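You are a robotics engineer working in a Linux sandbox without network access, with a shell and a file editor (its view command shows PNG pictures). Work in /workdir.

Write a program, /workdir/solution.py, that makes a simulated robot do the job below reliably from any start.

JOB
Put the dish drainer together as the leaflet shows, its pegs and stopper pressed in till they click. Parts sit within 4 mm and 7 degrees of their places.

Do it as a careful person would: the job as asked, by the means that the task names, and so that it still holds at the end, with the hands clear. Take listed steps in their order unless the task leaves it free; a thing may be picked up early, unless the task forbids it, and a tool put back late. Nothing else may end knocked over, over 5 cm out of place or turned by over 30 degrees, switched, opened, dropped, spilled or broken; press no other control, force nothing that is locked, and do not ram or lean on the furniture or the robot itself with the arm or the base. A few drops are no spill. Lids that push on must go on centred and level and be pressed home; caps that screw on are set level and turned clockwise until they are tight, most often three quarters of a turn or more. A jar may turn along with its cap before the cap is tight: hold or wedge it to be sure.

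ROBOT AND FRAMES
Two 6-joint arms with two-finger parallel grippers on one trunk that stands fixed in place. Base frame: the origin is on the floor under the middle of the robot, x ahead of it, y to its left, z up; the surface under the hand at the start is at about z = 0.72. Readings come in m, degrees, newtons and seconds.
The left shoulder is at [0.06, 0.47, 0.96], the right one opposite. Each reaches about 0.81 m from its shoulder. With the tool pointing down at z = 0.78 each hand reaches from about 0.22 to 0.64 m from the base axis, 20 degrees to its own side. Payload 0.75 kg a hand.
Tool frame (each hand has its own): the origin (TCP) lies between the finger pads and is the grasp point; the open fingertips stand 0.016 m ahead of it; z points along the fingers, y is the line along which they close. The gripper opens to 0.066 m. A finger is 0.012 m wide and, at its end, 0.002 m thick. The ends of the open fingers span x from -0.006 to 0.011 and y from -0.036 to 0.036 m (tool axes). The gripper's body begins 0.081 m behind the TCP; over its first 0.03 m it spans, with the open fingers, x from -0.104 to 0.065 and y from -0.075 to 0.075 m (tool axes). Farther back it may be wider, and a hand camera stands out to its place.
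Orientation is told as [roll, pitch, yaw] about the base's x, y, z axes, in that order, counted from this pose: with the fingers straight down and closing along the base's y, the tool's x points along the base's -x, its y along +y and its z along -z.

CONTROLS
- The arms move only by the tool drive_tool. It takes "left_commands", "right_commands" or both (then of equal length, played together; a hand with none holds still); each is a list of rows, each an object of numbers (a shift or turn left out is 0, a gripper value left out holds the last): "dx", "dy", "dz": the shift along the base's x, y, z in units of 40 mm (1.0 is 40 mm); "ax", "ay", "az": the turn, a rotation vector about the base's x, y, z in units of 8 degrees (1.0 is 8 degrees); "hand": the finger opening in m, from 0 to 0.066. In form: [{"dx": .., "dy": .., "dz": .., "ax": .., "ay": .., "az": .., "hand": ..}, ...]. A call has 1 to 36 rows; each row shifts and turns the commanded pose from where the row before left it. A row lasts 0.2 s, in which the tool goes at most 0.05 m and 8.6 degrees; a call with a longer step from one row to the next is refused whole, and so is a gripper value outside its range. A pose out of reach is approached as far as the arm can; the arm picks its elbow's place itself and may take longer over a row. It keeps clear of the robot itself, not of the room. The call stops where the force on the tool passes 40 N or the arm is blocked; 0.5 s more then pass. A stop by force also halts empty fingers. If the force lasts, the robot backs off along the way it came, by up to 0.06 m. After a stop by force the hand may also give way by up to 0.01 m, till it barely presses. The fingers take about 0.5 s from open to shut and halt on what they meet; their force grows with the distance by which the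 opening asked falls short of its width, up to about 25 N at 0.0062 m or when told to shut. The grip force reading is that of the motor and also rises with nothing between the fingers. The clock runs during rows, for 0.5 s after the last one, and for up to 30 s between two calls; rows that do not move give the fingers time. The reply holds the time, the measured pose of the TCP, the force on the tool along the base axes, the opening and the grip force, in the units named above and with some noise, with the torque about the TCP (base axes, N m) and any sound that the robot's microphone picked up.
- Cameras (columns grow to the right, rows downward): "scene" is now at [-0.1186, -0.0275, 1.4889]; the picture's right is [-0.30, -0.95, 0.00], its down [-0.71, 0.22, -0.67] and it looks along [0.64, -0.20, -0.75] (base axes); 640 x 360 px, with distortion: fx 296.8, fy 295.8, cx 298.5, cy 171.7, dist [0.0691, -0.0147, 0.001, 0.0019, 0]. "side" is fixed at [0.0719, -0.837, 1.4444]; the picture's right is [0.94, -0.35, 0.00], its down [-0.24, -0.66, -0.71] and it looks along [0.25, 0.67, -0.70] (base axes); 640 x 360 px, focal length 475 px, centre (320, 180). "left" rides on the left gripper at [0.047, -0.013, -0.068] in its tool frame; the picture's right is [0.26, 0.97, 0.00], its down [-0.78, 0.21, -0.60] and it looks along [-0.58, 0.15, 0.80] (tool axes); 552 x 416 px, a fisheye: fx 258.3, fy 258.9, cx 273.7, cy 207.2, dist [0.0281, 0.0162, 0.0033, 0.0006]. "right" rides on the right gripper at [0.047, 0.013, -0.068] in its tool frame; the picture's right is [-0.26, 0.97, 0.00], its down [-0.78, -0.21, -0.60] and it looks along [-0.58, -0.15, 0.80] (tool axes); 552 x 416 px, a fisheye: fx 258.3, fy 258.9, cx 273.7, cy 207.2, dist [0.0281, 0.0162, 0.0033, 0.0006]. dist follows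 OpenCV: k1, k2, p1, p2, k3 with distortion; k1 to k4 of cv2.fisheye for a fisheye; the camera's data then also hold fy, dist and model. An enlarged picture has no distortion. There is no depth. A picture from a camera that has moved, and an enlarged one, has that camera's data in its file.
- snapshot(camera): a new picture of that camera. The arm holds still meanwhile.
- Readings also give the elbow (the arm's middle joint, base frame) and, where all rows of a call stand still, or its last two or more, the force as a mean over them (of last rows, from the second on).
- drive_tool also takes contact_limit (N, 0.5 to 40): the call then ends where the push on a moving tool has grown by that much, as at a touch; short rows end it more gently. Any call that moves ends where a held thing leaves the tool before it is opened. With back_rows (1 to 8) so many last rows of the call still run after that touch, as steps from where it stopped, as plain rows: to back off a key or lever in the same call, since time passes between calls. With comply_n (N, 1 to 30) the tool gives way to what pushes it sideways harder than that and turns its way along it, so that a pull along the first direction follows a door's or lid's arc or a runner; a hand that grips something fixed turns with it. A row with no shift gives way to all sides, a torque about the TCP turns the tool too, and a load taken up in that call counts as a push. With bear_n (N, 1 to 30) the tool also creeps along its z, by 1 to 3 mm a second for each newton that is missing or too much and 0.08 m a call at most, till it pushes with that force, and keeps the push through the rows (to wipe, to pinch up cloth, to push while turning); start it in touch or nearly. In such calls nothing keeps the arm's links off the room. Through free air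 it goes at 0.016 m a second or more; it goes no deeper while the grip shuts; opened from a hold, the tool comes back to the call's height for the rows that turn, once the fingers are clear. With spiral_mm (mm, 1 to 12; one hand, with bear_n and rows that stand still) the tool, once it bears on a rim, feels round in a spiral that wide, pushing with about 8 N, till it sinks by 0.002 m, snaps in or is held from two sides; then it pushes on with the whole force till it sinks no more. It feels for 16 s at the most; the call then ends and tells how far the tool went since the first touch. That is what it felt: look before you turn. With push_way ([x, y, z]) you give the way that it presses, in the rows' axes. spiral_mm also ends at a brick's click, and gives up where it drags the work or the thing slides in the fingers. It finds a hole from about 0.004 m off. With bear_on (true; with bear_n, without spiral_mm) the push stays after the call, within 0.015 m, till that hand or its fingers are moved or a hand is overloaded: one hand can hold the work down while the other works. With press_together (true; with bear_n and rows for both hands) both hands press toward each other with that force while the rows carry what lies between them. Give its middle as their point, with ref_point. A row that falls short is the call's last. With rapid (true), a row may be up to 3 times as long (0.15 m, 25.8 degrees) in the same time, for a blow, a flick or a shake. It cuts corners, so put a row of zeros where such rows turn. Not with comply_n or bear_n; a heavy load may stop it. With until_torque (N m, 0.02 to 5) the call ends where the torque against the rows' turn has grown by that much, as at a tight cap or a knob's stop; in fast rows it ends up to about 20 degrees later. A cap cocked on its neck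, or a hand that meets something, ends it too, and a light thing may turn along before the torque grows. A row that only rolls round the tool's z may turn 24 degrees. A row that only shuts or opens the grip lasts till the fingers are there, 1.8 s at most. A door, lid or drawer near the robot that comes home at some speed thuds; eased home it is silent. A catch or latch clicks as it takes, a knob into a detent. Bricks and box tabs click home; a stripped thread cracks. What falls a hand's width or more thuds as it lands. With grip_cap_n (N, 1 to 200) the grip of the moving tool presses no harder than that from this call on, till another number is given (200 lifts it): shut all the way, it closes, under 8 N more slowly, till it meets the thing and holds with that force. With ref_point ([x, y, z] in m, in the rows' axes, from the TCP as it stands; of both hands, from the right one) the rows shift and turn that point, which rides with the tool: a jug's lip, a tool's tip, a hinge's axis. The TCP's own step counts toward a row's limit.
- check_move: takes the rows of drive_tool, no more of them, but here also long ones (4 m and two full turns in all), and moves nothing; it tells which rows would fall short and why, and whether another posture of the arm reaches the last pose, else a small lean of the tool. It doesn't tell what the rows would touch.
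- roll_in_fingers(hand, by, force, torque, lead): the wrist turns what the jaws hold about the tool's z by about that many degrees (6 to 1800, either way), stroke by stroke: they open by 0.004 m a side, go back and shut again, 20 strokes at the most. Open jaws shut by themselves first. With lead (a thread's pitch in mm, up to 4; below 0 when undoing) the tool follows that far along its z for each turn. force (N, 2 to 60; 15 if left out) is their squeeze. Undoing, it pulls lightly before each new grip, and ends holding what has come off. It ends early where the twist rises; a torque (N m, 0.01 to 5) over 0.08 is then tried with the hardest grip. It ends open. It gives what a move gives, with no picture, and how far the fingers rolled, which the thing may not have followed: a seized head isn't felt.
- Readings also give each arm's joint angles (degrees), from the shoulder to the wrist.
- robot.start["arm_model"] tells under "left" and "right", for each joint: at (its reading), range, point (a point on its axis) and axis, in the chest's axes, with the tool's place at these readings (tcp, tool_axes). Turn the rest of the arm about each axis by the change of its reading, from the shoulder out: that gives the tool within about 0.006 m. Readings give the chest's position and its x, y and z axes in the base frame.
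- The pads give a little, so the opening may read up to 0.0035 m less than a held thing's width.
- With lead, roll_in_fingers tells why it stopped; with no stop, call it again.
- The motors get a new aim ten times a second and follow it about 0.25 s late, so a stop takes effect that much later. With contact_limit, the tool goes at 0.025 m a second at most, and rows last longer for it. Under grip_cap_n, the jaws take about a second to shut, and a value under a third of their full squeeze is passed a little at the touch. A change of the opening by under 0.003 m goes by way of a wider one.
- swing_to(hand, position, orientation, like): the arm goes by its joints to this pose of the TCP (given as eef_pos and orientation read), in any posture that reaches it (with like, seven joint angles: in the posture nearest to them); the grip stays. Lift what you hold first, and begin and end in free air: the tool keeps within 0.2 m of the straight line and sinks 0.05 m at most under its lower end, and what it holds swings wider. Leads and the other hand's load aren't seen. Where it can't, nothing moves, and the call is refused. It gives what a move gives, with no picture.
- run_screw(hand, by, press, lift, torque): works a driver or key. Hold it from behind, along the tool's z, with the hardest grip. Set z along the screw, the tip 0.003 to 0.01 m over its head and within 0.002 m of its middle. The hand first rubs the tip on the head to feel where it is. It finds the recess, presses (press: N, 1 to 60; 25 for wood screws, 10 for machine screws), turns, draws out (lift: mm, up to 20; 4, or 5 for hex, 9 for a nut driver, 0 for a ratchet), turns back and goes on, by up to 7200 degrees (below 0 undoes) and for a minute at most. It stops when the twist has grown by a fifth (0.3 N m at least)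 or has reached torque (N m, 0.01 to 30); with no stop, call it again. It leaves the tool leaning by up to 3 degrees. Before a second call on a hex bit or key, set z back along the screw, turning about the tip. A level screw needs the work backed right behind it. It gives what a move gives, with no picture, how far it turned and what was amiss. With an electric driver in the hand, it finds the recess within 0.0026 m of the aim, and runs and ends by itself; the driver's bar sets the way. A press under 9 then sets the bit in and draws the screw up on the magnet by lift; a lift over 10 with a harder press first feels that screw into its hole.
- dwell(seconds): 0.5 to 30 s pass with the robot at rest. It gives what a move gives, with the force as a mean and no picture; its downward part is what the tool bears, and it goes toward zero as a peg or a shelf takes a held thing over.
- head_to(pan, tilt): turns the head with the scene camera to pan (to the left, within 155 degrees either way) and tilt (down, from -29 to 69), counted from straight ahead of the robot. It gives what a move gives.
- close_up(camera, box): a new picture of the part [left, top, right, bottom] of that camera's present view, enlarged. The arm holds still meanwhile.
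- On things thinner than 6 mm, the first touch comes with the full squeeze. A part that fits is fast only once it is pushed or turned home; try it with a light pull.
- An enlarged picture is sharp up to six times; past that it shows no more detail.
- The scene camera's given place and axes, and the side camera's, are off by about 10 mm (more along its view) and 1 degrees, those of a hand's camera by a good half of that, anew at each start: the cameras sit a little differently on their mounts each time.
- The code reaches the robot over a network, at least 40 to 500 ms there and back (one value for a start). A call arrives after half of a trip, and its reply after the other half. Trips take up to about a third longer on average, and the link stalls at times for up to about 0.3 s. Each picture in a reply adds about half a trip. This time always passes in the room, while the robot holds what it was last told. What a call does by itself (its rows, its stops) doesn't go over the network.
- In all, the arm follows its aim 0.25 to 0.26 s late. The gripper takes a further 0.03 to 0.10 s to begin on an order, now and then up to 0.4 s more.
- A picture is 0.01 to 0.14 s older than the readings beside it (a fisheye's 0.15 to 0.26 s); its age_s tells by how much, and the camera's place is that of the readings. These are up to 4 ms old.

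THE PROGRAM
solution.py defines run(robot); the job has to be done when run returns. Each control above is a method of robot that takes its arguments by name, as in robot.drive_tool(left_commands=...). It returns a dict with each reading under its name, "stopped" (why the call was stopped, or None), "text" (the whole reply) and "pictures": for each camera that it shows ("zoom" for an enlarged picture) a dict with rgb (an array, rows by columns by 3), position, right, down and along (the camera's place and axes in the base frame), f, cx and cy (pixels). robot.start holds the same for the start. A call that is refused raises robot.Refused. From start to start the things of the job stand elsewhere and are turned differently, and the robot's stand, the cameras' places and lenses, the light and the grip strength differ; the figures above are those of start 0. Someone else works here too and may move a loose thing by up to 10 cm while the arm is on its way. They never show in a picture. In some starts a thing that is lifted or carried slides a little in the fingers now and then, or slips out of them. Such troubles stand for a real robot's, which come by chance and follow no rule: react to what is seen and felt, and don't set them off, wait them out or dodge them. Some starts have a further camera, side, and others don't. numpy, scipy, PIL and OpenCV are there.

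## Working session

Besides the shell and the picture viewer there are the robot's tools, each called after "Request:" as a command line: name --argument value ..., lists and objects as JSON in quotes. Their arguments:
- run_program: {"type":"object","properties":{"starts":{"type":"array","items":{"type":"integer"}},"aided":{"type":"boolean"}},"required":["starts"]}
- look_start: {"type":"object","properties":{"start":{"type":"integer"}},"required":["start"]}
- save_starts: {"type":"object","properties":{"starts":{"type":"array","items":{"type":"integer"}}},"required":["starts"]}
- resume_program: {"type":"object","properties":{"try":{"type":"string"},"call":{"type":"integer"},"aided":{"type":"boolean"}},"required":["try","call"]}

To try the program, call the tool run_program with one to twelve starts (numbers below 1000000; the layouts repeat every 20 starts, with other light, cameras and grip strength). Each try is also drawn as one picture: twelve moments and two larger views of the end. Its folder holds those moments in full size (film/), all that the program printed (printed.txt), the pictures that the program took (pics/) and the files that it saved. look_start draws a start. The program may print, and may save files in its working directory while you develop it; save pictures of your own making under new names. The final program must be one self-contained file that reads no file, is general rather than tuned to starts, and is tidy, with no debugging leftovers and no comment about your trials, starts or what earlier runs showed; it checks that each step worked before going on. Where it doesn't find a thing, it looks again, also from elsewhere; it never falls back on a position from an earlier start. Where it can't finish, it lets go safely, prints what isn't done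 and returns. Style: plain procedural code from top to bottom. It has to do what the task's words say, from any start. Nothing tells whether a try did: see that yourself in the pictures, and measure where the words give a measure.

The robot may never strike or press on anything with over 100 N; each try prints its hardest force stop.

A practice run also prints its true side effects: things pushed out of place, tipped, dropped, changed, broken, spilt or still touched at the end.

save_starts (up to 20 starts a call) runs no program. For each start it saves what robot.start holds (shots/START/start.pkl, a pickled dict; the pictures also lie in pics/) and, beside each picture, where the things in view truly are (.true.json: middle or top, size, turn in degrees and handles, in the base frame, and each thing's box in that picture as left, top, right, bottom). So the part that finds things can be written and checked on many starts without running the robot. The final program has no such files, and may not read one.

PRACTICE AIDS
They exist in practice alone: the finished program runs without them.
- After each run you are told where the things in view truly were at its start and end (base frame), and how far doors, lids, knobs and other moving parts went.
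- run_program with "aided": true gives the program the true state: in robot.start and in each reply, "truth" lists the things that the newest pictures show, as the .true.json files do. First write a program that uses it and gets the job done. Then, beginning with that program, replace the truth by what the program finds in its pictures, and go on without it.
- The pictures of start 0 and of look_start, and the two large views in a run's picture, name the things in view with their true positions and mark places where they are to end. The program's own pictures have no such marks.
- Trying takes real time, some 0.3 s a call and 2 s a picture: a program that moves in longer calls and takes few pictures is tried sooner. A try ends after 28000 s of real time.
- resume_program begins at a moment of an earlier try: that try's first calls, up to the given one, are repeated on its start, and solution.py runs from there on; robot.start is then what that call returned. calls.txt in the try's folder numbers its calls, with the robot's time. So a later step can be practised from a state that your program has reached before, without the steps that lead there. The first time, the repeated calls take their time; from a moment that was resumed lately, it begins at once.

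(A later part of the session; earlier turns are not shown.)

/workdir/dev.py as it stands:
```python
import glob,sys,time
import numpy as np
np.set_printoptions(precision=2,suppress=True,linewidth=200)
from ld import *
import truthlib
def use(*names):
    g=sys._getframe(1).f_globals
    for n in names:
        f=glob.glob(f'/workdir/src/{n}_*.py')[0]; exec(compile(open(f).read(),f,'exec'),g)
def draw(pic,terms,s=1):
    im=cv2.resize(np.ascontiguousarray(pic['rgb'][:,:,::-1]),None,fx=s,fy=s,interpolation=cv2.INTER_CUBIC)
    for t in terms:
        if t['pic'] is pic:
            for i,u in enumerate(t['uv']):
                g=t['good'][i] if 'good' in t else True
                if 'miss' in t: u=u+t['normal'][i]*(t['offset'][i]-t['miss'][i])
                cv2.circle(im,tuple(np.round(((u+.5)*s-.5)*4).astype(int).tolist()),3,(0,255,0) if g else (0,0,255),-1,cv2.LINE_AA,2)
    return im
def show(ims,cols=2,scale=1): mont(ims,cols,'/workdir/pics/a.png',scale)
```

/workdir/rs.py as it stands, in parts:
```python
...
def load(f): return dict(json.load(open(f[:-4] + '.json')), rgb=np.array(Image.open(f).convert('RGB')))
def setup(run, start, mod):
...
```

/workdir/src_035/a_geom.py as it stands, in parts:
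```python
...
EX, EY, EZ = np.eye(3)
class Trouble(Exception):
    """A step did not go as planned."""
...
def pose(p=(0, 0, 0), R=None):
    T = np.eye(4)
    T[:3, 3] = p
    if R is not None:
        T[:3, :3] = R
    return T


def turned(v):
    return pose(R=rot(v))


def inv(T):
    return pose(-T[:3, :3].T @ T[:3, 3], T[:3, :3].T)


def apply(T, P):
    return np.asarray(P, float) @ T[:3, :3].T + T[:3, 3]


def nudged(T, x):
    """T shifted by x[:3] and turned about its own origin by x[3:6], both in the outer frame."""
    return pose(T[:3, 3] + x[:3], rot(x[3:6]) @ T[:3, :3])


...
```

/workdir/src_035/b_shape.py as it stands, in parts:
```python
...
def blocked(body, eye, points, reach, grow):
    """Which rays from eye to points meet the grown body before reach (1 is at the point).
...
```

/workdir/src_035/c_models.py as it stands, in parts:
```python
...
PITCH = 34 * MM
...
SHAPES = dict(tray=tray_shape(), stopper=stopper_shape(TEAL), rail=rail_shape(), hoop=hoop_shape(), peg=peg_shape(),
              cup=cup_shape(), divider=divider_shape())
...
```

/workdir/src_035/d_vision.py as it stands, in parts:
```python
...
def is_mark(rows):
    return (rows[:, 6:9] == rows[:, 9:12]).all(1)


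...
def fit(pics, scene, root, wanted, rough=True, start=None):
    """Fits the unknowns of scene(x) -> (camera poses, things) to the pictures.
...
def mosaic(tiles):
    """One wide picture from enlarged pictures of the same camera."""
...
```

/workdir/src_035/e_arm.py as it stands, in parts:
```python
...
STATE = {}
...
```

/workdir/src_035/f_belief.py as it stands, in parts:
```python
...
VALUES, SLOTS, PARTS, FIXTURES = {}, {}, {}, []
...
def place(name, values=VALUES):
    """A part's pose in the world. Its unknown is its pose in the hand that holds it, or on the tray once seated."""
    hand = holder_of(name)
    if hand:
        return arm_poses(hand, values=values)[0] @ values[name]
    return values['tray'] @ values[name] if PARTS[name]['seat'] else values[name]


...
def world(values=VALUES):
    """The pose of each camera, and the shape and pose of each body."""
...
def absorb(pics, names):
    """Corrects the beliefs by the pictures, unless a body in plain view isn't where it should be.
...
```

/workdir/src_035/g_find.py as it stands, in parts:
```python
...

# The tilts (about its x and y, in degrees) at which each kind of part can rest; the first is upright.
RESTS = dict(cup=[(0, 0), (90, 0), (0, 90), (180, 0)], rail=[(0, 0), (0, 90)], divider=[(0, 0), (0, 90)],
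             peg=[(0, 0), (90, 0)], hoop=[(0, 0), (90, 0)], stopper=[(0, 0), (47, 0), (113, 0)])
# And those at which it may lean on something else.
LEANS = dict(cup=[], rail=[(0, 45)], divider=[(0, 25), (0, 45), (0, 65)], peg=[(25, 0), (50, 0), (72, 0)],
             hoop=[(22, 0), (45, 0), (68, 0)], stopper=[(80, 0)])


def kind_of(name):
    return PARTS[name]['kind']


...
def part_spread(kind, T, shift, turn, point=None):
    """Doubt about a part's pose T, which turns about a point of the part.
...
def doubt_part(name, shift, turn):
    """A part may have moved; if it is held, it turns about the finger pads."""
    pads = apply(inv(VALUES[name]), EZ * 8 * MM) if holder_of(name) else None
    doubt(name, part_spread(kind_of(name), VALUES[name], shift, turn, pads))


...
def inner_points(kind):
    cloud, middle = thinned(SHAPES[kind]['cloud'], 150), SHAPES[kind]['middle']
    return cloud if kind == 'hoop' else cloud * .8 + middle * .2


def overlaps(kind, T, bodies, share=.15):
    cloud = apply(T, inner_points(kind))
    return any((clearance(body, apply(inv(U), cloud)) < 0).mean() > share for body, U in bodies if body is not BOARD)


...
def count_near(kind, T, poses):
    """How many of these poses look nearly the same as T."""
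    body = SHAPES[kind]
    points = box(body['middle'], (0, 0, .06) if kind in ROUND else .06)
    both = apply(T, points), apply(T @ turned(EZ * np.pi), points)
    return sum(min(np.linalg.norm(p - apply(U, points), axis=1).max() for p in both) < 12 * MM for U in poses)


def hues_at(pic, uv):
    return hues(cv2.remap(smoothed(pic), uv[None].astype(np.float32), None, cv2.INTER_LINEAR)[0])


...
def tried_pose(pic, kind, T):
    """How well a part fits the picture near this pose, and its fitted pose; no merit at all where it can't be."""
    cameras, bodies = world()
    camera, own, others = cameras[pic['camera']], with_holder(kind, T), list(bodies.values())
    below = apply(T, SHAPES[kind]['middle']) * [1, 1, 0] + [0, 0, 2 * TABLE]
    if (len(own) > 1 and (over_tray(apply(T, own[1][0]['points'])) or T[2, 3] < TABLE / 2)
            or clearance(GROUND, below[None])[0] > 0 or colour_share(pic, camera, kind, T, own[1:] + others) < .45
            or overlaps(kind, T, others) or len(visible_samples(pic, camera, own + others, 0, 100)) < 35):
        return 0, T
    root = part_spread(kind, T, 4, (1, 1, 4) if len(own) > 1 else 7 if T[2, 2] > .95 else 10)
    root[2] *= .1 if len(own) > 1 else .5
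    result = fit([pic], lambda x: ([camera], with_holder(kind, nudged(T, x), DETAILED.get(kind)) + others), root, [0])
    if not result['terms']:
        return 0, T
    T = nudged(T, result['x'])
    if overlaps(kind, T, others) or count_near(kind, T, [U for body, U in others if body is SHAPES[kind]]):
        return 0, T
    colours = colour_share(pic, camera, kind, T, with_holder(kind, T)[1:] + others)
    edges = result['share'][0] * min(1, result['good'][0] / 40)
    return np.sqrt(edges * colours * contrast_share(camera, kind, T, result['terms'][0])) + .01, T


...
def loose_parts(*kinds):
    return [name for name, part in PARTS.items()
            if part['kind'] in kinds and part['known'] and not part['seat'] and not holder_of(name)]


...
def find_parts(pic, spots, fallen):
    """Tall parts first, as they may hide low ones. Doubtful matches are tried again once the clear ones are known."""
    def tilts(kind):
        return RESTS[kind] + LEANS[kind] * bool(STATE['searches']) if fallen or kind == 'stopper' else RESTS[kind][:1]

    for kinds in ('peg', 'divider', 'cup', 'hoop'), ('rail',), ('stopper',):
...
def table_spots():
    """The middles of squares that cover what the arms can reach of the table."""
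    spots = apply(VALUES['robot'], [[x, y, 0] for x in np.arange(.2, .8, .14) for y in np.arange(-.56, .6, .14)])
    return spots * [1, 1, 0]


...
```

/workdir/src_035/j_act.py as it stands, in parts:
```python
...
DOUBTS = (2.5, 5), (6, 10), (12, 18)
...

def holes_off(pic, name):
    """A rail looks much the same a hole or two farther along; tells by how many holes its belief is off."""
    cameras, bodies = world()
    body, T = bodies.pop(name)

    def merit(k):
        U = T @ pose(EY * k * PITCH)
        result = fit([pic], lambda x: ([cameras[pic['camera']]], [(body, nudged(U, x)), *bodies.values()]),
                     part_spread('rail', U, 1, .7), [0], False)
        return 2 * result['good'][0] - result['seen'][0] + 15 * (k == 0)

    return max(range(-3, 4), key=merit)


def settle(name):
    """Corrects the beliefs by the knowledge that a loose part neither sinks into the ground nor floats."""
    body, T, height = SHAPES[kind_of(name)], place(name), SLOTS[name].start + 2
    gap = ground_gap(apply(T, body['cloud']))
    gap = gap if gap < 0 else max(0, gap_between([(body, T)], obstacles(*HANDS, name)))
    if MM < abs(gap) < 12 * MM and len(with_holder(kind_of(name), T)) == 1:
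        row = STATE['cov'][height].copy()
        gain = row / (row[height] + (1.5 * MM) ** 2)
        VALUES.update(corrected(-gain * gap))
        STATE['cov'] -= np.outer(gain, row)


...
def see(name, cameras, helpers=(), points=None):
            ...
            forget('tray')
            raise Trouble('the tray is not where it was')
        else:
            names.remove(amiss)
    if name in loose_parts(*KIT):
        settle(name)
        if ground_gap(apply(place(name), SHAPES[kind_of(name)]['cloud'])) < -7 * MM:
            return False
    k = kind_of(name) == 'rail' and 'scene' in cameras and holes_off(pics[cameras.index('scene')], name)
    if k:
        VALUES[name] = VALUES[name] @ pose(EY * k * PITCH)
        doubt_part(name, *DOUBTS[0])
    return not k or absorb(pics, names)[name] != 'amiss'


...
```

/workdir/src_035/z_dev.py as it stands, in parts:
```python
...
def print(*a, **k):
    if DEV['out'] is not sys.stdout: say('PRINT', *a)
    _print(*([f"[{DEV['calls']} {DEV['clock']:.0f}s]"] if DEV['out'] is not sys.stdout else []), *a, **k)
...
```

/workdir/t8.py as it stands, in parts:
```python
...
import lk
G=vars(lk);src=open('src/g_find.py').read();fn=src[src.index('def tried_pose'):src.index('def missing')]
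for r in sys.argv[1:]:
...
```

View /tmp/m.png

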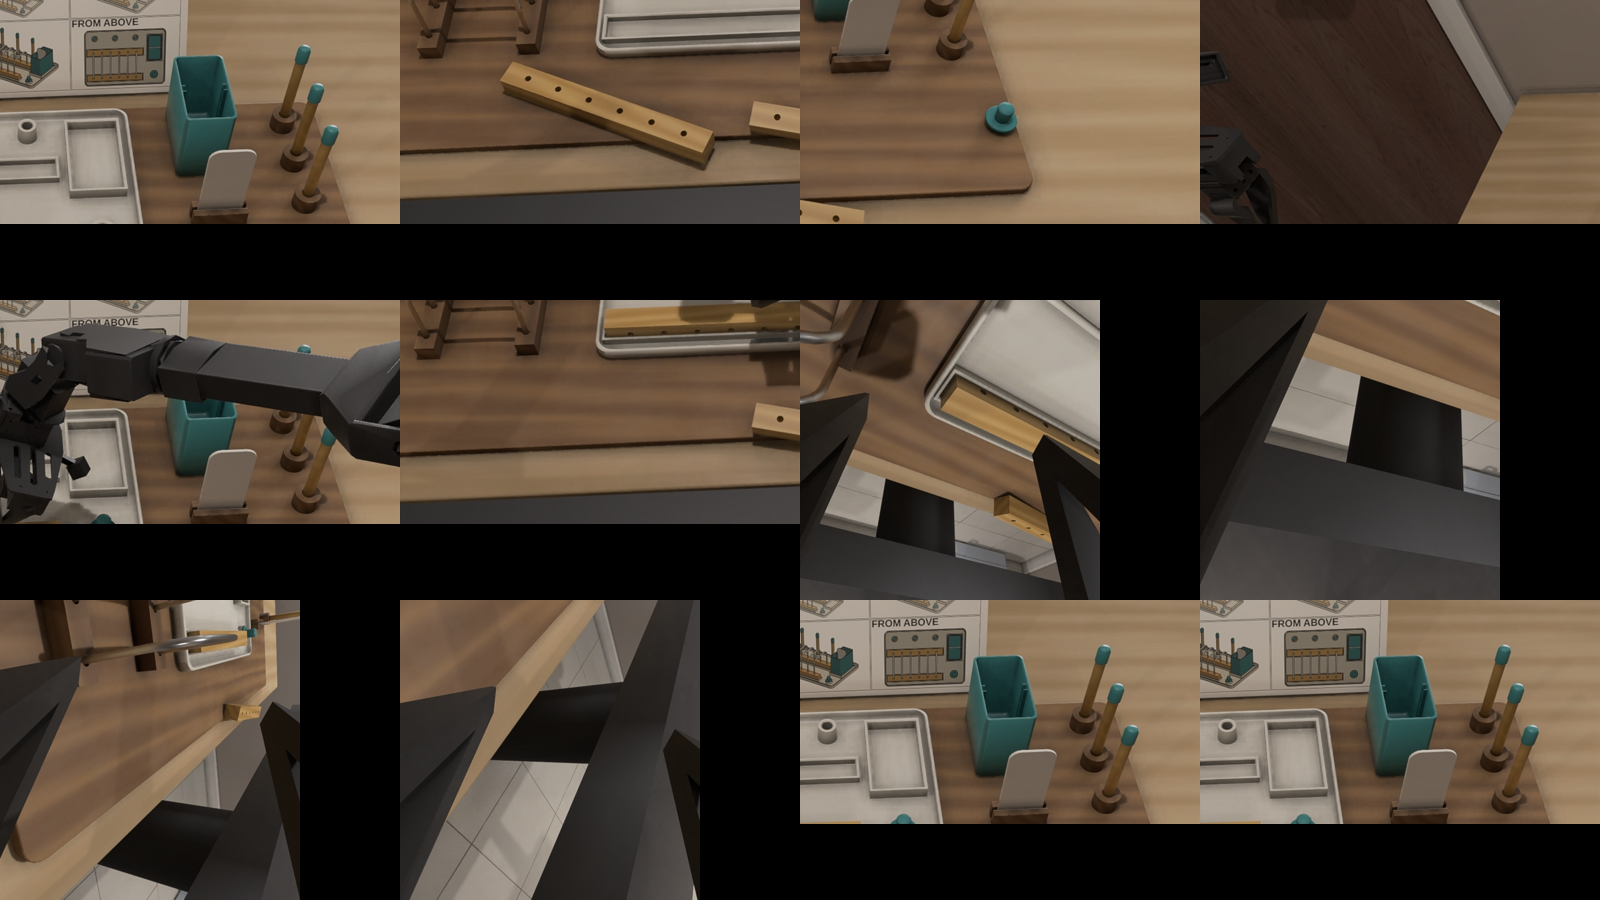

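```bash
cd /workdir; cmp solution.py final_035.py; sed -n 186,226p solution.py; sed -n 283,290p solution.py; sed -n 1560,1722p solution.py; awk '{print $1,$2,$4}' runs/037_start1016/calls.txt | awk '{d=$2-t; t=$2; if($3=="drive_tool" && d>5.5){l=$1" "t" d="d; getline; t=$2; if($3!="swing_to") printf "%s next=%s | ", l,$3}}'; echo; cat lk.py | head -30
```

```text
                planes=[np.unique(ConvexHull(s).equations.round(6), axis=0) for s in solids], centres=centres,
                radii=np.array([np.linalg.norm(s - c, axis=1).max() for s, c in zip(solids, centres)]),
                cloud=surface(solids, step), edges=np.vstack([np.zeros((0, 16)), *edges]), blur=blur, slack=slack)


def blocked(body, eye, points, reach, grow):
    """Which rays from eye to points meet the grown body before reach (1 is at the point).

    Roughly known solids right next to the eye are the camera's own housing, and don't count."""
    rays = points - eye
    along = unit(rays)
    offsets = body['centres'] - eye
    off_axis = (offsets ** 2).sum(1) - (along @ offsets.T) ** 2
    near = off_axis < (body['radii'] + abs(grow)) ** 2
    hit = np.zeros(len(points), bool)
    reach = np.broadcast_to(reach, len(points))
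    for k in np.flatnonzero(near.any(0)):
        index = np.flatnonzero(near[:, k] & ~hit)
        planes = body['planes'][k]
        outside = planes[:, :3] @ eye + planes[:, 3]
        if outside.max() < 15 * MM and grow > 2 * MM:
            continue
        rate = rays[index] @ planes[:, :3].T
        t = (grow - outside) / np.where(abs(rate) < 1e-12, 1e-12, rate)
        enter = np.where(rate <= -1e-12, t, 0).max(1)
        leave = np.where(rate > -1e-12, t, 1e9).min(1)
        hit[index] = (enter < leave) & (enter < reach[index]) & (leave > 0)
    return hit


def clearance(body, points, far=.03):
    """About how far each point is outside the body, up to far."""
    gap = np.full(len(points), far)
    distance = (points ** 2).sum(1)[:, None] - 2 * points @ body['centres'].T + (body['centres'] ** 2).sum(1)
    near = distance < (body['radii'] + far) ** 2
    for k in np.flatnonzero(near.any(0)):
        planes, index = body['planes'][k], near[:, k]
        gap[index] = np.minimum(gap[index], (points[index] @ planes[:, :3].T + planes[:, 3]).max(1))
    return gap




def rail_shape(kind=LIGHT):
    solid = box((0, 0, 12), (24, 220, 24)) * MM
    holes = [marks(circle(2.95 * MM, 24 * MM, (0, y), 16), kind, False) for y in HOLES]
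    return shape([solid], holes + [outline(solid, WOOD)] * (kind != SPOT))


            cost += best_pose(s, g)[0] if cost < limit else 0
        if cost < limit:
            found = sorted(found + [(cost, g)])
    return found[:most]


def moving_bodies(hand, q, opening):
    tool, forearm = arm_poses(hand, q)
    bodies = [*hand_bodies(hand, tool, opening).values(), (FOREARM, forearm)]
    name = ARMS[hand]['holds']
    return bodies + ([(SHAPES[PARTS[name]['kind']], tool @ VALUES[name])] if name else [])


def find_path(hand, goal, opening):
    """Joint angles by way of which the arm gets to goal without touching anything."""
    start, cloud = ARMS[hand]['q'], obstacles(hand, ARMS[hand]['holds'])
    ends = [(tool_pose(hand, q)[:3, 3], gap_between(moving_bodies(hand, q, opening), cloud)) for q in (start, goal)]

    def is_free(a, b, room=1.0):
        n = int(abs((b - a) * [3, 3, 2, 1, 1.3, .7]).max() / (4 * DEG)) + 2
        for t in RNG.permutation(n) + 1:
            bodies = moving_bodies(hand, a + (b - a) * t / n, opening)
            leeway = [gap - 1.5 * MM + .12 * room ** 2 * np.linalg.norm(bodies[2][1][:3, 3] - p) for p, gap in ends]
            need = min(22 * MM * room, *leeway)
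            if gap_between(bodies, cloud) < need:
                return False
        return True

    def lifted(q, height):
        """Straight up, or else by the shoulder and the elbow."""
        straight = joints_for(hand, raised(tool_pose(hand, q), height))
        fits = ((straight > LOWEST) & (straight < HIGHEST)).all() and abs(straight - q).max() < 1
        return straight if fits else q + height * np.array([0, -2.6, 1.2, 0, .6, 0])

    routes = [[]] + [[lifted((start + goal) / 2, h)] for h in (.04, .08)]
    routes += [[lifted(start, a), lifted(goal, b)] for a, b in
               sorted(((a, b) for a in (0, .04, .08, .13, .19) for b in (0, .04, .08, .13, .19)), key=sum)[1:]]
    for vias in routes:
        points = [start, *(np.clip(q, LOWEST, HIGHEST) for q in vias), goal]
        if all(is_free(a, b) for a, b in zip(points, points[1:])):
            return points

    # Else ways grow at random from both ends, mostly upward, till two of them can be joined.
    ways = [[start]], [[goal]]
    for k in range(1200):
        own, room = ways[k % 2], max(.55, 1 - k / 600)
        way = own[int(len(own) * RNG.uniform() ** 2)]
        q = np.clip(way[-1] + RNG.normal([0, -10, 6, 0, 0, 0], 15) * RNG.uniform(.2, 1.5) * DEG, LOWEST, HIGHEST)
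        if is_free(way[-1], q, room):
            own.append(way + [q])
            other = min(ways[1 - k % 2], key=lambda w: abs(w[-1] - q).max() + RNG.uniform(0, .5))
            if is_free(q, other[-1], room):
                return (own[-1] + other[::-1])[::-1 if k % 2 else 1]
    raise Trouble(f'no free way for the {hand} arm')


def eased(hand, path):
    """The path at half the pace where the tool is low among the parts, since one may have been moved into its way."""
    low = np.flatnonzero([tool_pose(hand, q)[2, 3] < .15 for q in path[1:]])
    return np.insert(path, low + 1, (path[low] + path[low + 1]) / 2, 0)


def travel(hand, goal, opening=None):
    """Takes the tool to a pose, round whatever is in the way, and sets its command afresh there."""
    arm = ARMS[hand]
    points = find_path(hand, joints_for(hand, goal), min(opening or WIDE, arm['opening']))
    pace = .8 if arm['holds'] else 1.2
    legs = [joint_line(hand, a, b, pace) for a, b in zip(points, points[1:]) if abs(a - b).max() > 1e-4]
    path = np.vstack(legs or points)
    follow(hand, path if arm['holds'] else eased(hand, path), opening)
    with suppress(STATE['robot'].Refused):
        swing(hand, points[-1])


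def straight_line(hand, start, goal, step):
    d = difference(goal, start)
    n = int(max(np.linalg.norm(d[:3]), np.linalg.norm(d[3:]) * .12) / step) + 1
    path = np.array([joints_for(hand, nudged(start, d * (k + 1) / n)) for k in range(n)])
    jump = abs(np.diff(np.vstack([joints_for(hand, start), path]), axis=0)).max()
    if (path[:, 2] < KINK + 3 * DEG).any() or jump > .4:
        raise Trouble(f'the {hand} arm cannot reach there')
    return path


def glide(hand, goal, step=8 * MM):
    """Takes the tool to a pose in a straight line."""
    follow(hand, straight_line(hand, tool_pose(hand), goal, step))


def rest_pose(hand):
    return VALUES['robot'] @ pose([.33, .6 * SIDE[hand], 1.05], DOWN)


def park(hand):
    if np.linalg.norm(difference(tool_pose(hand), rest_pose(hand))[:3]) > .04:
        travel(hand, rest_pose(hand), None if ARMS[hand]['holds'] else WIDE)


def busy_space(hand, tools):
    """Points on an arm at the poses that it is about to take."""
    return cloud_of(body for T in tools for body in moving_bodies(hand, joints_for(hand, T), WIDE))


def is_near(bodies, cloud):
    return min(clearance(body, apply(inv(T), cloud), .08).min() for body, T in bodies) < .07


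def make_way(hand, tools):
    """Parks the other arm if it is near these poses of this one."""
    other = OTHER[hand]
    if is_near(moving_bodies(other, ARMS[other]['q'], WIDE), busy_space(hand, tools)):
        park(other)


def watch(hand, points, tool):
    """Puts this hand's camera where it sees the points from the side, while the other hand works at tool."""
    other, middle = OTHER[hand], points.mean(0)
    busy = busy_space(other, [tool, raised(tool, .05), tool_pose(other)])
    cloud = obstacles(*HANDS, ARMS[other]['holds'])
    screens = [b for name, b in world()[1].items() if name.split()[0] not in HANDS and name != ARMS[other]['holds']]
    screens += moving_bodies(other, joints_for(other, tool), ARMS[other]['opening'])[:4]
    head = world()[0]['scene'][:3, 3]
    tools = [tool_pose(hand)]
    for heading in np.arange(0, 360, 15) * DEG:
        for slope in np.array([30, 42, 55]) * DEG:
            for roll in np.arange(4) * 90 * DEG:
                R = about(2, heading) @ about(1, np.pi / 2 + slope) @ about(2, roll)
                tools += [pose(middle - R[:, 2] * d, R) @ inv(VALUES[hand + ' camera']) for d in (.27, .34, .42)]
    tools = np.array(tools)
    cameras = tools @ VALUES[hand + ' camera']
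    sight = middle - cameras[:, :3, 3]
    cost = (strain(hand, tools) + 4 * (unit(sight) @ unit(middle - head)) ** 2 + 4 * np.linalg.norm(sight, axis=1)
            + 30 * (1 - (unit(sight) * cameras[:, :3, 2]).sum(1)) ** 1.5 + 1.0 * (np.arange(len(tools)) > 0))
    best = np.inf, None
    for k in np.argsort(cost):
        if cost[k] >= best[0]:
            break
        bodies = moving_bodies(hand, joints_for(hand, tools[k]), WIDE)
        if gap_between(bodies, cloud) < .028 or is_near(bodies, busy):
            continue
        hidden = sum(blocked(b, apply(inv(T), cameras[k, :3, 3]), apply(inv(T), points), .98, MM)
                     for b, T in screens + bodies[:2])
        best = min(best, (cost[k] + 5 * (hidden > 0).mean(), k))
    if best[1] is None:
        park(hand)
    elif best[1]:
        travel(hand, tools[best[1]], WIDE)
    return best[1] is not None


# ---------------------------------------------------------------- what goes where, and by which hand

# The seats in the leaflet's order, each as a kind of part and a number.
SEATS = ([('stopper', 0), ('rail', 0), ('rail', 1)] + [('hoop', i) for i in range(6)]
         + [('peg', 1), ('peg', 2), ('peg', 0), ('cup', 0), ('divider', 0)])

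# How far each kind of part goes down from its first touch, and the points of it that have to find their way in.
DEPTHS = dict(stopper=7 * MM, rail=8.5 * MM, hoop=24 * MM, peg=20 * MM, cup=14 * MM, divider=92 * MM)
FEET = dict(stopper=[[0, 0, 0]], rail=[[0, .11, 0], [0, -.11, 0]], hoop=[[.05, 0, 0], [-.05, 0, 0]], peg=[[0, 0, 0]],
            cup=[[.05, 0, 0], [-.05, 0, 0]], divider=[[0, .024, 0], [0, -.024, 0]])
HOVER = 15 * MM
RELAY_COST = 5.0

42 92.1 d=7.5 next=drive_tool | 62 145.7 d=9 next=drive_tool | 72 163.1 d=5.7 next=drive_tool | 96 209.5 d=9.2 next=drive_tool | 121 264.1 d=5.8 next=drive_tool | 157 331.1 d=5.7 next=drive_tool | 181 380.2 d=8.8 next=drive_tool | 191 396.7 d=5.7 next=drive_tool | 225 462.9 d=5.8 next=drive_tool | 259 528.1 d=5.6 next=drive_tool | 295 597.9 d=5.8 next=drive_tool | 309 626.1 d=8.5 next=drive_tool | 330 666.8 d=5.7 next=drive_tool | 364 733.2 d=5.7 next=drive_tool | 379 764.1 d=8.6 next=drive_tool | 391 791.7 d=8.6 next=drive_tool | 403 817.9 d=5.8 next=drive_tool | 414 852.8 d=13.1 next=drive_tool | 426 881.8 d=9.7 next=drive_tool | 443 921.5 d=8.6 next=drive_tool | 455 947.3 d=5.8 next=drive_tool | 489 1026.8 d=5.8 next=drive_tool | 509 1076.4 d=8.7 next=drive_tool | 519 1094.0 d=5.8 next=drive_tool | 555 1167.8 d=6.3 next=drive_tool | 
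# python lk.py RUN n1 n2 ... : redo logged looks and draw them
from dev import *
import zlib
def run(r): pass
use(*[f[4] for f in sorted(glob.glob('src/[a-y]_*.py'))],'z')
DEV['save']=False
def load(runname,n):
    d=pickle.loads(zlib.decompress(open(sorted(glob.glob(f'/workdir/runs/{runname}*'),key=len)[0]+f'/looks/{n}.pkl','rb').read()));devload(d)
    return [dict(p,rgb=cv2.imdecode(j,1)[:,:,::-1].copy()) for p,j in zip(d['pics'],d['jp'])],d['names']
def redo(runname,n,W=640):
    pics,names=load(runname,n);DEV['n']=n-1;keep=[]
    global _match
    m0=_match
    def m(p,nm): r=m0(p,nm);keep.append(r);return r
    _match=m;absorb(pics,names);_match=m0
    ims=[]
    for p in pics:
        s=min(W/p['rgb'].shape[1],W*.75/p['rgb'].shape[0]) if p['rgb'].shape[1]<900 else 1
        im=draw(p,keep[0]['terms'],s);cv2.putText(im,f"{n} {p['camera']}",(3,14),0,.5,(0,255,255),1);ims.append(im)
    return ims
if __name__=='__main__':
    ims=[i for n in sys.argv[2:] for i in redo(sys.argv[1],int(n))]
    show(ims,min(3,len(ims)))
import builtins;P=builtins.print
```

View /workdir/runs/037_start1016/film.png

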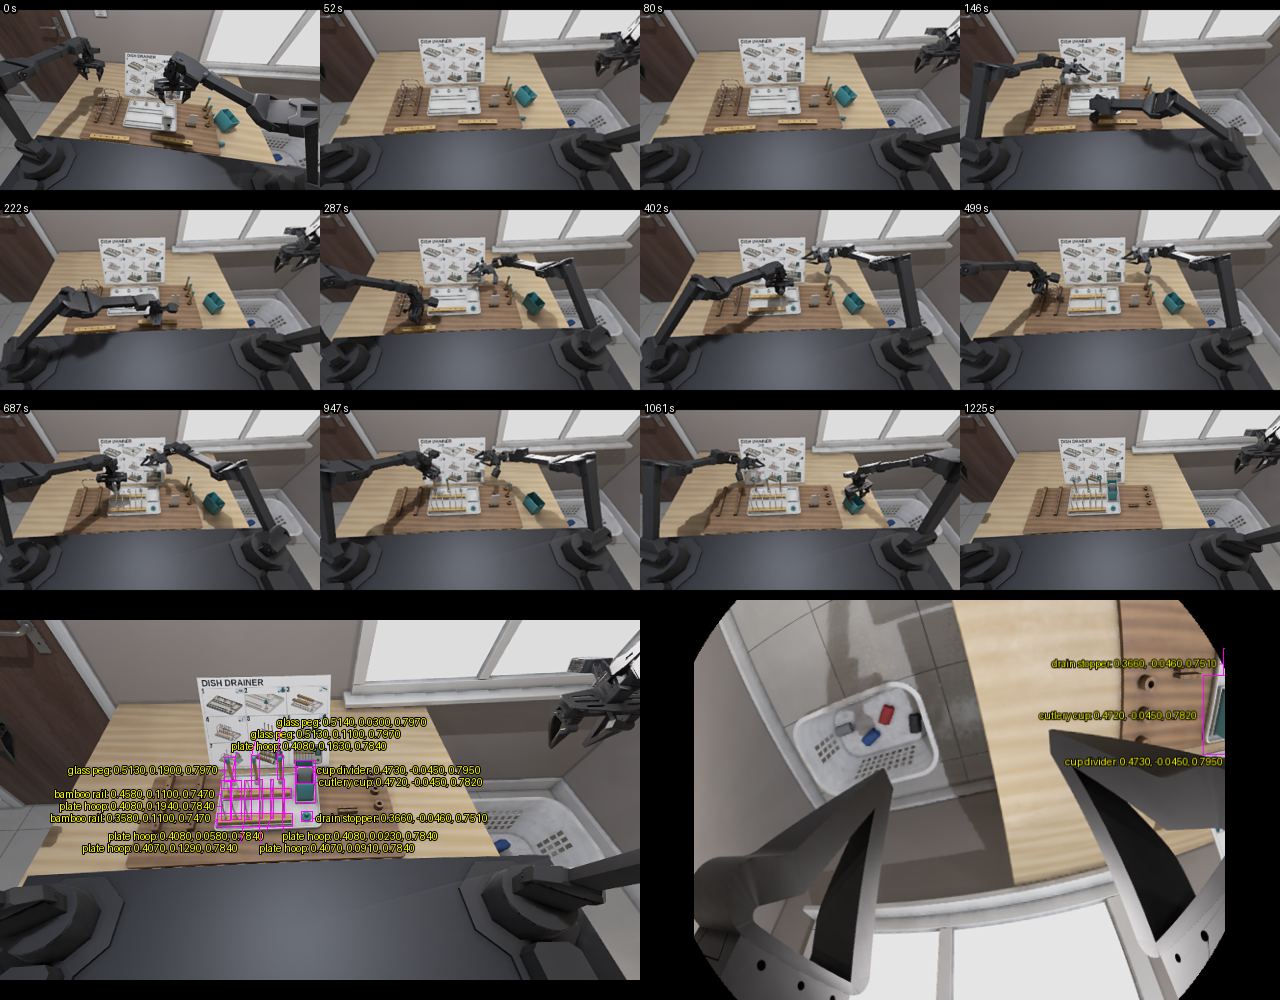

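```bash
cd /workdir && python3 - <<'EOF'
def sub(p, old, new):
    s=open(p).read(); assert s.count(old)==1, (p, old, s.count(old)); open(p,'w').write(s.replace(old,new))
g='src/g_find.py'
sub(g,"""# The tilts (about its x and y, in degrees) at which each kind of part can rest; the first is upright.
RESTS = dict(cup=[(0, 0), (90, 0), (0, 90), (180, 0)], rail=[(0, 0), (0, 90)], divider=[(0, 0), (0, 90)],
             peg=[(0, 0), (90, 0)], hoop=[(0, 0), (90, 0)], stopper=[(0, 0), (47, 0), (113, 0)])
""","""# The tilts (about its x and y, in degrees) at which each kind of part can rest, on the flat or over the board's edge.
RESTS = dict(cup=[(0, 0), (90, 0), (0, 90), (180, 0)], rail=[(0, 0), (0, 14), (0, 90)], divider=[(0, 0), (0, 90)],
             peg=[(0, 0), (90, 0)], hoop=[(0, 0), (90, 0)], stopper=[(0, 0), (47, 0), (113, 0)])
""")
sub(g,"""LEANS = dict(cup=[], rail=[(0, 45)], divider=[(0, 25), (0, 45), (0, 65)], peg=[(25, 0), (50, 0), (72, 0)],
             hoop=[(22, 0), (45, 0), (68, 0)], stopper=[(80, 0)])
""","""LEANS = dict(cup=[(14, 0), (0, 14)], rail=[(0, 28), (0, 45), (0, 72)], divider=[(0, 25), (0, 45), (0, 65)],
             peg=[(25, 0), (50, 0), (72, 0)], hoop=[(22, 0), (45, 0), (68, 0)], stopper=[(80, 0)])
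""")
sub(g,"""        return RESTS[kind] + LEANS[kind] * bool(STATE['searches']) if fallen or kind == 'stopper' else RESTS[kind][:1]
""","""        possible = RESTS[kind] + LEANS[kind] * bool(STATE['searches'])
        return [tilt for tilt in possible if fallen or kind == 'stopper' or max(tilt) < 18]
""")
sub(g,"""def hues_at(pic, uv):""",'''def hides_any(kind, T, poses, eye):
    """Whether a part at T would hide most of one at any of these poses, which then accounts for what is seen there."""
    rays = (blocked(SHAPES[kind], apply(inv(T), eye), apply(inv(T) @ U, inner_points(kind)), 1, 0) for U in poses)
    return any(hidden.mean() > .5 for hidden in rays)


def hues_at(pic, uv):''')
sub(g,"""    T = nudged(T, result['x'])
    if overlaps(kind, T, others) or count_near(kind, T, [U for body, U in others if body is SHAPES[kind]]):
""","""    T, twins = nudged(T, result['x']), [U for body, U in others if body is SHAPES[kind]]
    if overlaps(kind, T, others) or count_near(kind, T, twins) or hides_any(kind, T, twins, camera[:3, 3]):
""")
j='src/j_act.py'
s=open(j).read()
old=s[s.index('def holes_off('):s.index('def settle(')]
sub(j,old,'''def holes_off(pic, name):
    """A rail looks much the same a hole or two farther along, or on another side.

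    Gives the move that brings its believed holes to where they show, or None if they are there."""
    cameras, bodies = world()
    body, T = bodies.pop(name)

    def merit(move):
        U = T @ move
        result = fit([pic], lambda x: ([cameras[pic['camera']]], [(body, nudged(U, x)), *bodies.values()]),
                     part_spread('rail', U, 1, .7), [0], False)
        holes = sum(t['good'][is_mark(t['rows'])].sum() for t in result['terms'])
        return 2 * result['good'][0] - result['seen'][0] if move[2, 2] > .5 or holes > 20 else -np.inf

    moves = [pose(EY * k * PITCH) for k in (-3, -2, -1, 1, 2, 3)]
    moves += [pose(body['middle']) @ turned(EY * k * np.pi / 2) @ pose(-body['middle']) for k in (1, 2, 3)]
    return [None, *moves][np.argmax([merit(np.eye(4)) + 15, *map(merit, moves)])]


''')
sub(j,"""    k = kind_of(name) == 'rail' and 'scene' in cameras and holes_off(pics[cameras.index('scene')], name)
    if k:
        VALUES[name] = VALUES[name] @ pose(EY * k * PITCH)
        doubt_part(name, *DOUBTS[0])
    return not k or absorb(pics, names)[name] != 'amiss'
""","""    move = holes_off(pics[cameras.index('scene')], name) if kind_of(name) == 'rail' and 'scene' in cameras else None
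    if move is None:
        return True
    VALUES[name] = VALUES[name] @ move
    doubt_part(name, *DOUBTS[0])
    if move[2, 2] < .5:
        raise Trouble(f'the {name} has its holes on another side')
    return absorb(pics, names)[name] != 'amiss'
""")
EOF
cat src/[a-k]_*.py > cand.py; awk 'length>120' cand.py; grep -n "RESTS\|LEANS" cand.py
cat > rs2.py <<'EOF'
import os; os.environ['OMP_NUM_THREADS'] = os.environ['OPENBLAS_NUM_THREADS'] = '1'
from rs import *
import time
S, pic, files = setup('runs/037_start1009', '1009', sys.argv[1]); S.cv2.setNumThreads(1)
pic2 = dict(S.mosaic([load(f) for f in files[21:33]]), camera='scene')
for n, p in S.PARTS.items():
    if p['kind'] not in ('rail', 'tray'): p['kind'] = 'x'
for label, p, fallen in ('first', pic, False), ('second', pic2, True):
  for seed in range(4):
    S.RNG = np.random.default_rng(seed)
    for n in ('rail 1', 'rail 2'): S.PARTS[n]['known'] = False; S.VALUES.pop(n, None); S.SLOTS.pop(n, None)
    t = time.time(); S.find_parts(p, S.table_spots(), fallen)
    print(sys.argv[1], label, [(S.place(n)[:3, 3].round(3).tolist(), S.place(n)[:3, 2].round(2).tolist()) for n in S.loose_parts('rail')], round(time.time() - t, 1))
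EOF
(python3 rs2.py final_035 > /tmp/a.txt & python3 rs2.py cand > /tmp/b.txt; wait); cat /tmp/a.txt /tmp/b.txt
```

```text
1070:RESTS = dict(cup=[(0, 0), (90, 0), (0, 90), (180, 0)], rail=[(0, 0), (0, 14), (0, 90)], divider=[(0, 0), (0, 90)],
1073:LEANS = dict(cup=[(14, 0), (0, 14)], rail=[(0, 28), (0, 45), (0, 72)], divider=[(0, 25), (0, 45), (0, 65)],
1317:        possible = RESTS[kind] + LEANS[kind] * bool(STATE['searches'])
1814:    poses = thinned(spare_poses(kind, RESTS[kind], cloud), 100000 // len(held))
1862:    rests, best = RESTS[seat[0]], dict(cost=np.inf)
final_035 first [([-0.181, 0.142, 0.0], [0.09, -0.04, 0.99])] 2.4
final_035 first [([-0.182, 0.142, 0.0], [0.1, -0.04, 0.99]), ([-0.222, -0.142, -0.0], [-0.22, 0.1, 0.97])] 2.2
final_035 first [([-0.181, 0.142, 0.0], [0.09, -0.04, 1.0])] 2.4
final_035 first [([-0.181, 0.142, 0.0], [0.09, -0.04, 1.0]), ([-0.222, -0.142, -0.0], [-0.22, 0.1, 0.97])] 2.0
final_035 second [([-0.182, 0.142, 0.0], [0.1, -0.04, 0.99]), ([-0.204, 0.143, 0.036], [0.89, -0.45, -0.06])] 5.4
final_035 second [([-0.181, 0.142, 0.0], [0.09, -0.04, 0.99]), ([-0.205, 0.141, 0.036], [0.9, -0.43, -0.06])] 5.4
final_035 second [([-0.181, 0.142, 0.0], [0.09, -0.04, 0.99]), ([-0.204, 0.143, 0.036], [0.89, -0.45, -0.06])] 5.5
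final_035 second [([-0.182, 0.142, 0.0], [0.1, -0.04, 0.99]), ([-0.204, 0.143, 0.036], [0.89, -0.45, -0.06])] 5.5
cand first [([-0.181, 0.142, 0.0], [0.09, -0.04, 0.99]), ([-0.214, -0.107, -0.0], [-0.24, 0.03, 0.97])] 2.4
cand first [([-0.182, 0.142, 0.0], [0.1, -0.04, 0.99]), ([-0.214, -0.107, -0.0], [-0.24, 0.03, 0.97])] 2.4
cand first [([-0.181, 0.142, 0.0], [0.09, -0.04, 1.0]), ([-0.214, -0.107, -0.0], [-0.24, 0.03, 0.97])] 2.3
cand first [([-0.181, 0.142, 0.0], [0.09, -0.04, 1.0]), ([-0.214, -0.107, -0.0], [-0.24, 0.03, 0.97])] 2.2
cand second [([-0.182, 0.142, 0.0], [0.1, -0.04, 0.99]), ([-0.214, -0.107, -0.001], [-0.24, 0.02, 0.97])] 2.5
cand second [([-0.181, 0.142, 0.0], [0.09, -0.04, 0.99]), ([-0.214, -0.107, -0.0], [-0.24, 0.03, 0.97])] 2.4
cand second [([-0.181, 0.142, 0.0], [0.09, -0.04, 0.99]), ([-0.214, -0.107, -0.001], [-0.24, 0.03, 0.97])] 2.4
cand second [([-0.182, 0.142, 0.0], [0.1, -0.04, 0.99]), ([-0.214, -0.107, -0.0], [-0.24, 0.03, 0.97])] 2.4
```

```bash
cd /workdir && sed -n 52,72p runs/037_start1016/calls.txt | tr '\n' '|'; echo; ls runs/037_start1016/film; grep -A22 "PICK right stopper" runs/039_start1016/out.txt | cut -c1-190 | head -30; python3 - <<'EOF'
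from PIL import Image
import glob,os
fs=sorted(glob.glob('/workdir/runs/037_start1016/pics/*.png'),key=lambda f:int(os.path.basename(f).split('_')[0]))[26:38]
print([os.path.basename(f) for f in fs])
im=Image.new('RGB',(1600,900))
for i,f in enumerate(fs):
    a=Image.open(f).convert('RGB'); a.thumbnail((400,300)); im.paste(a,(i%4*400,i//4*300))
im.save('/tmp/m.png')
EOF
sed -n 1470,1515p solution.py
```

```text
52 114.1 s close_up|53 116.9 s drive_tool|54 117.3 s snapshot|55 121.8 s drive_tool|56 122.3 s snapshot|57 124.4 s drive_tool|58 127.5 s drive_tool|59 128.0 s snapshot|60 135.5 s drive_tool|61 136.7 s swing_to|62 145.7 s drive_tool|63 147.2 s drive_tool|64 148.4 s swing_to|65 148.9 s close_up|66 149.6 s close_up|67 150.3 s close_up|68 155.4 s drive_tool|69 155.9 s close_up|70 156.6 s close_up|71 157.4 s close_up|72 163.1 s drive_tool|
00_0s.png
01_52s.png
02_80s.png
03_146s.png
04_222s.png
05_287s.png
06_402s.png
07_499s.png
08_687s.png
09_947s.png
10_1061s.png
11_1225s.png
[41 79s] PICK right stopper 1 [ 0.  0. 19.] z [ 0.05  0.71 -0.7 ] at [-144.49 -391.7    -3.07] axis [-0.02 -0.78  0.63]
[45 92s] L18 r:stopper1=94/97 s:cup1=54/68 s:stopper1=134/158 odd 3.1 r13.1mm/0.91  0.1s
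[47 96s] L19 r:stopper1=95/97 odd 0.7 r0.3mm/0.28  0.0s
[48 101s] peck [ 0.82 -1.79 -0.33]
[49 101s] L20 r:stopper1=72/82 odd 0.8 r0.6mm/0.12  0.0s
[50 106s] peck [ 0.1  -1.66  0.14]
[51 106s] L21 r:stopper1=61/72 odd 0.9 r0.2mm/0.11  0.0s
[52 108s] fingers right 0 -> 13.6
[54 112s] L22 r:stopper1=61/63 odd 0.5 r0.5mm/0.12  0.1s
[54 112s] held 
[54 112s] ===== ('stopper', 0)
[54 112s] INSERT right stopper 1 z [ 0.07  0.09 -0.99] q [53. 44. 82.  4. 46. -3.]
[62 135s] L23 r:tray=36/61 r:stopper1=61/63 s:tray=168/271 l:tray=78/114 l:stopper1=99/105 odd 3.3 l5.8mm/2.51 r3.9mm/1.12  0.6s
[62 135s] held [ 1.6 -2.  19.8] tilt [0.5 1.6]
[62 135s] slant [0.22 0.36 1.  ]
[63 142s] peck [ 1.5  2.1 11.1] tilt [ 0. -0.]
[66 142s] L24 r:tray=27/42 r:stopper1=60/63 s:tray=140/263 l:tray=86/118 l:stopper1=99/105 odd 1.5 l0.7mm/0.18 r0.3mm/0.21  0.5s
[66 142s] held [ 1.4  1.8 10.7] tilt [0.3 0.3]
[67 150s] PECK [-0.7 -0.8  3.4] tilt [-0.1 -0.1]
[68 153s] push 1.0 [-0.2 -0.3  0.9] tilt [-0.1 -0. ] [-4.6, -5.5, 4.8]
[69 155s] drive_tool HEARD snap STOPPED None
[69 155s] push 3.0 [-0.4 -0.1 -0.2] tilt [-0.  0.] [-2.8, -4.8, 9.3]
[71 158s] fingers right 29 -> 28.5
['057_zoom.png', '058_zoom.png', '059_zoom.png', '060_zoom.png', '064_zoom.png', '065_zoom.png', '067_right.png', '070_right.png', '073_right.png', '081_zoom.png', '082_zoom.png', '083_zoom.png']
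# ---------------------------------------------------------------- keeping clear of things

def cloud_of(bodies):
    return np.vstack([apply(T, body['cloud']) for body, T in bodies])


def obstacles(*left_out):
    """Points on all bodies but the large flat ones and those whose names begin with the given words."""
    beginnings = tuple(f'{word} ' for word in ('board', *left_out))
    return cloud_of(body for name, body in world()[1].items() if not f'{name} '.startswith(beginnings))


def gap_between(bodies, cloud, far=.03):
    """The least distance from these bodies to a cloud of points, the table and the board."""
    gap = far
    for body, T in bodies:
        near = cloud[((cloud - apply(T, body['middle'])) ** 2).sum(1) < (body['radius'] + far) ** 2]
        if len(near):
            gap = min(gap, clearance(body, apply(inv(T), near), far).min())
    points = np.vstack([apply(T, body['points'][::len(body['points']) // 40 + 1]) for body, T in bodies])
    return min(gap, ground_gap(points, far))


def hand_gap(hand, tool, opening, cloud):
    """How much room a hand has at a pose; its body needs more than its fingers."""
    *fingers, palm = hand_bodies(hand, tool, opening).values()
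    gap = gap_between([palm], cloud) - 4 * MM
    return gap if gap < 0 else min(gap, gap_between(fingers, cloud))


def platform_gap(hand, tool):
    """The robot won't let a hand, where its readings put it, come right up to its platform."""
    read = chain(hand, joints_for(hand, tool))[0]
    return clearance(PALMS[hand], apply(inv(read), PLATFORM['cloud'])).min() - 12 * MM if read[0, 3] < .4 else np.inf


def strain(hand, tools):
    """A cost that grows near the joints' limits and near poses that have failed, and is endless beyond the limits."""
    q = joints_for(hand, tools)
    room = np.minimum(q - LOWEST, HIGHEST - q) / (np.array([20, 15, 22, 50, 20, 25]) * DEG)
    cost = (2 * np.clip(1 - room, 0, 1) ** 2 + 3 * np.clip(1 - 4 * room, 0, 1) ** 2).sum(-1) + .03 * q[..., 5] ** 2
    for failed in ARMS[hand]['failed']:
        cost += 2 * np.exp(-(((q - failed) / (np.array([3, 3, 5, 20, 15, 20]) * DEG)) ** 2).sum(-1))
    return np.where(room.min(-1) < 0, np.inf, cost)
```

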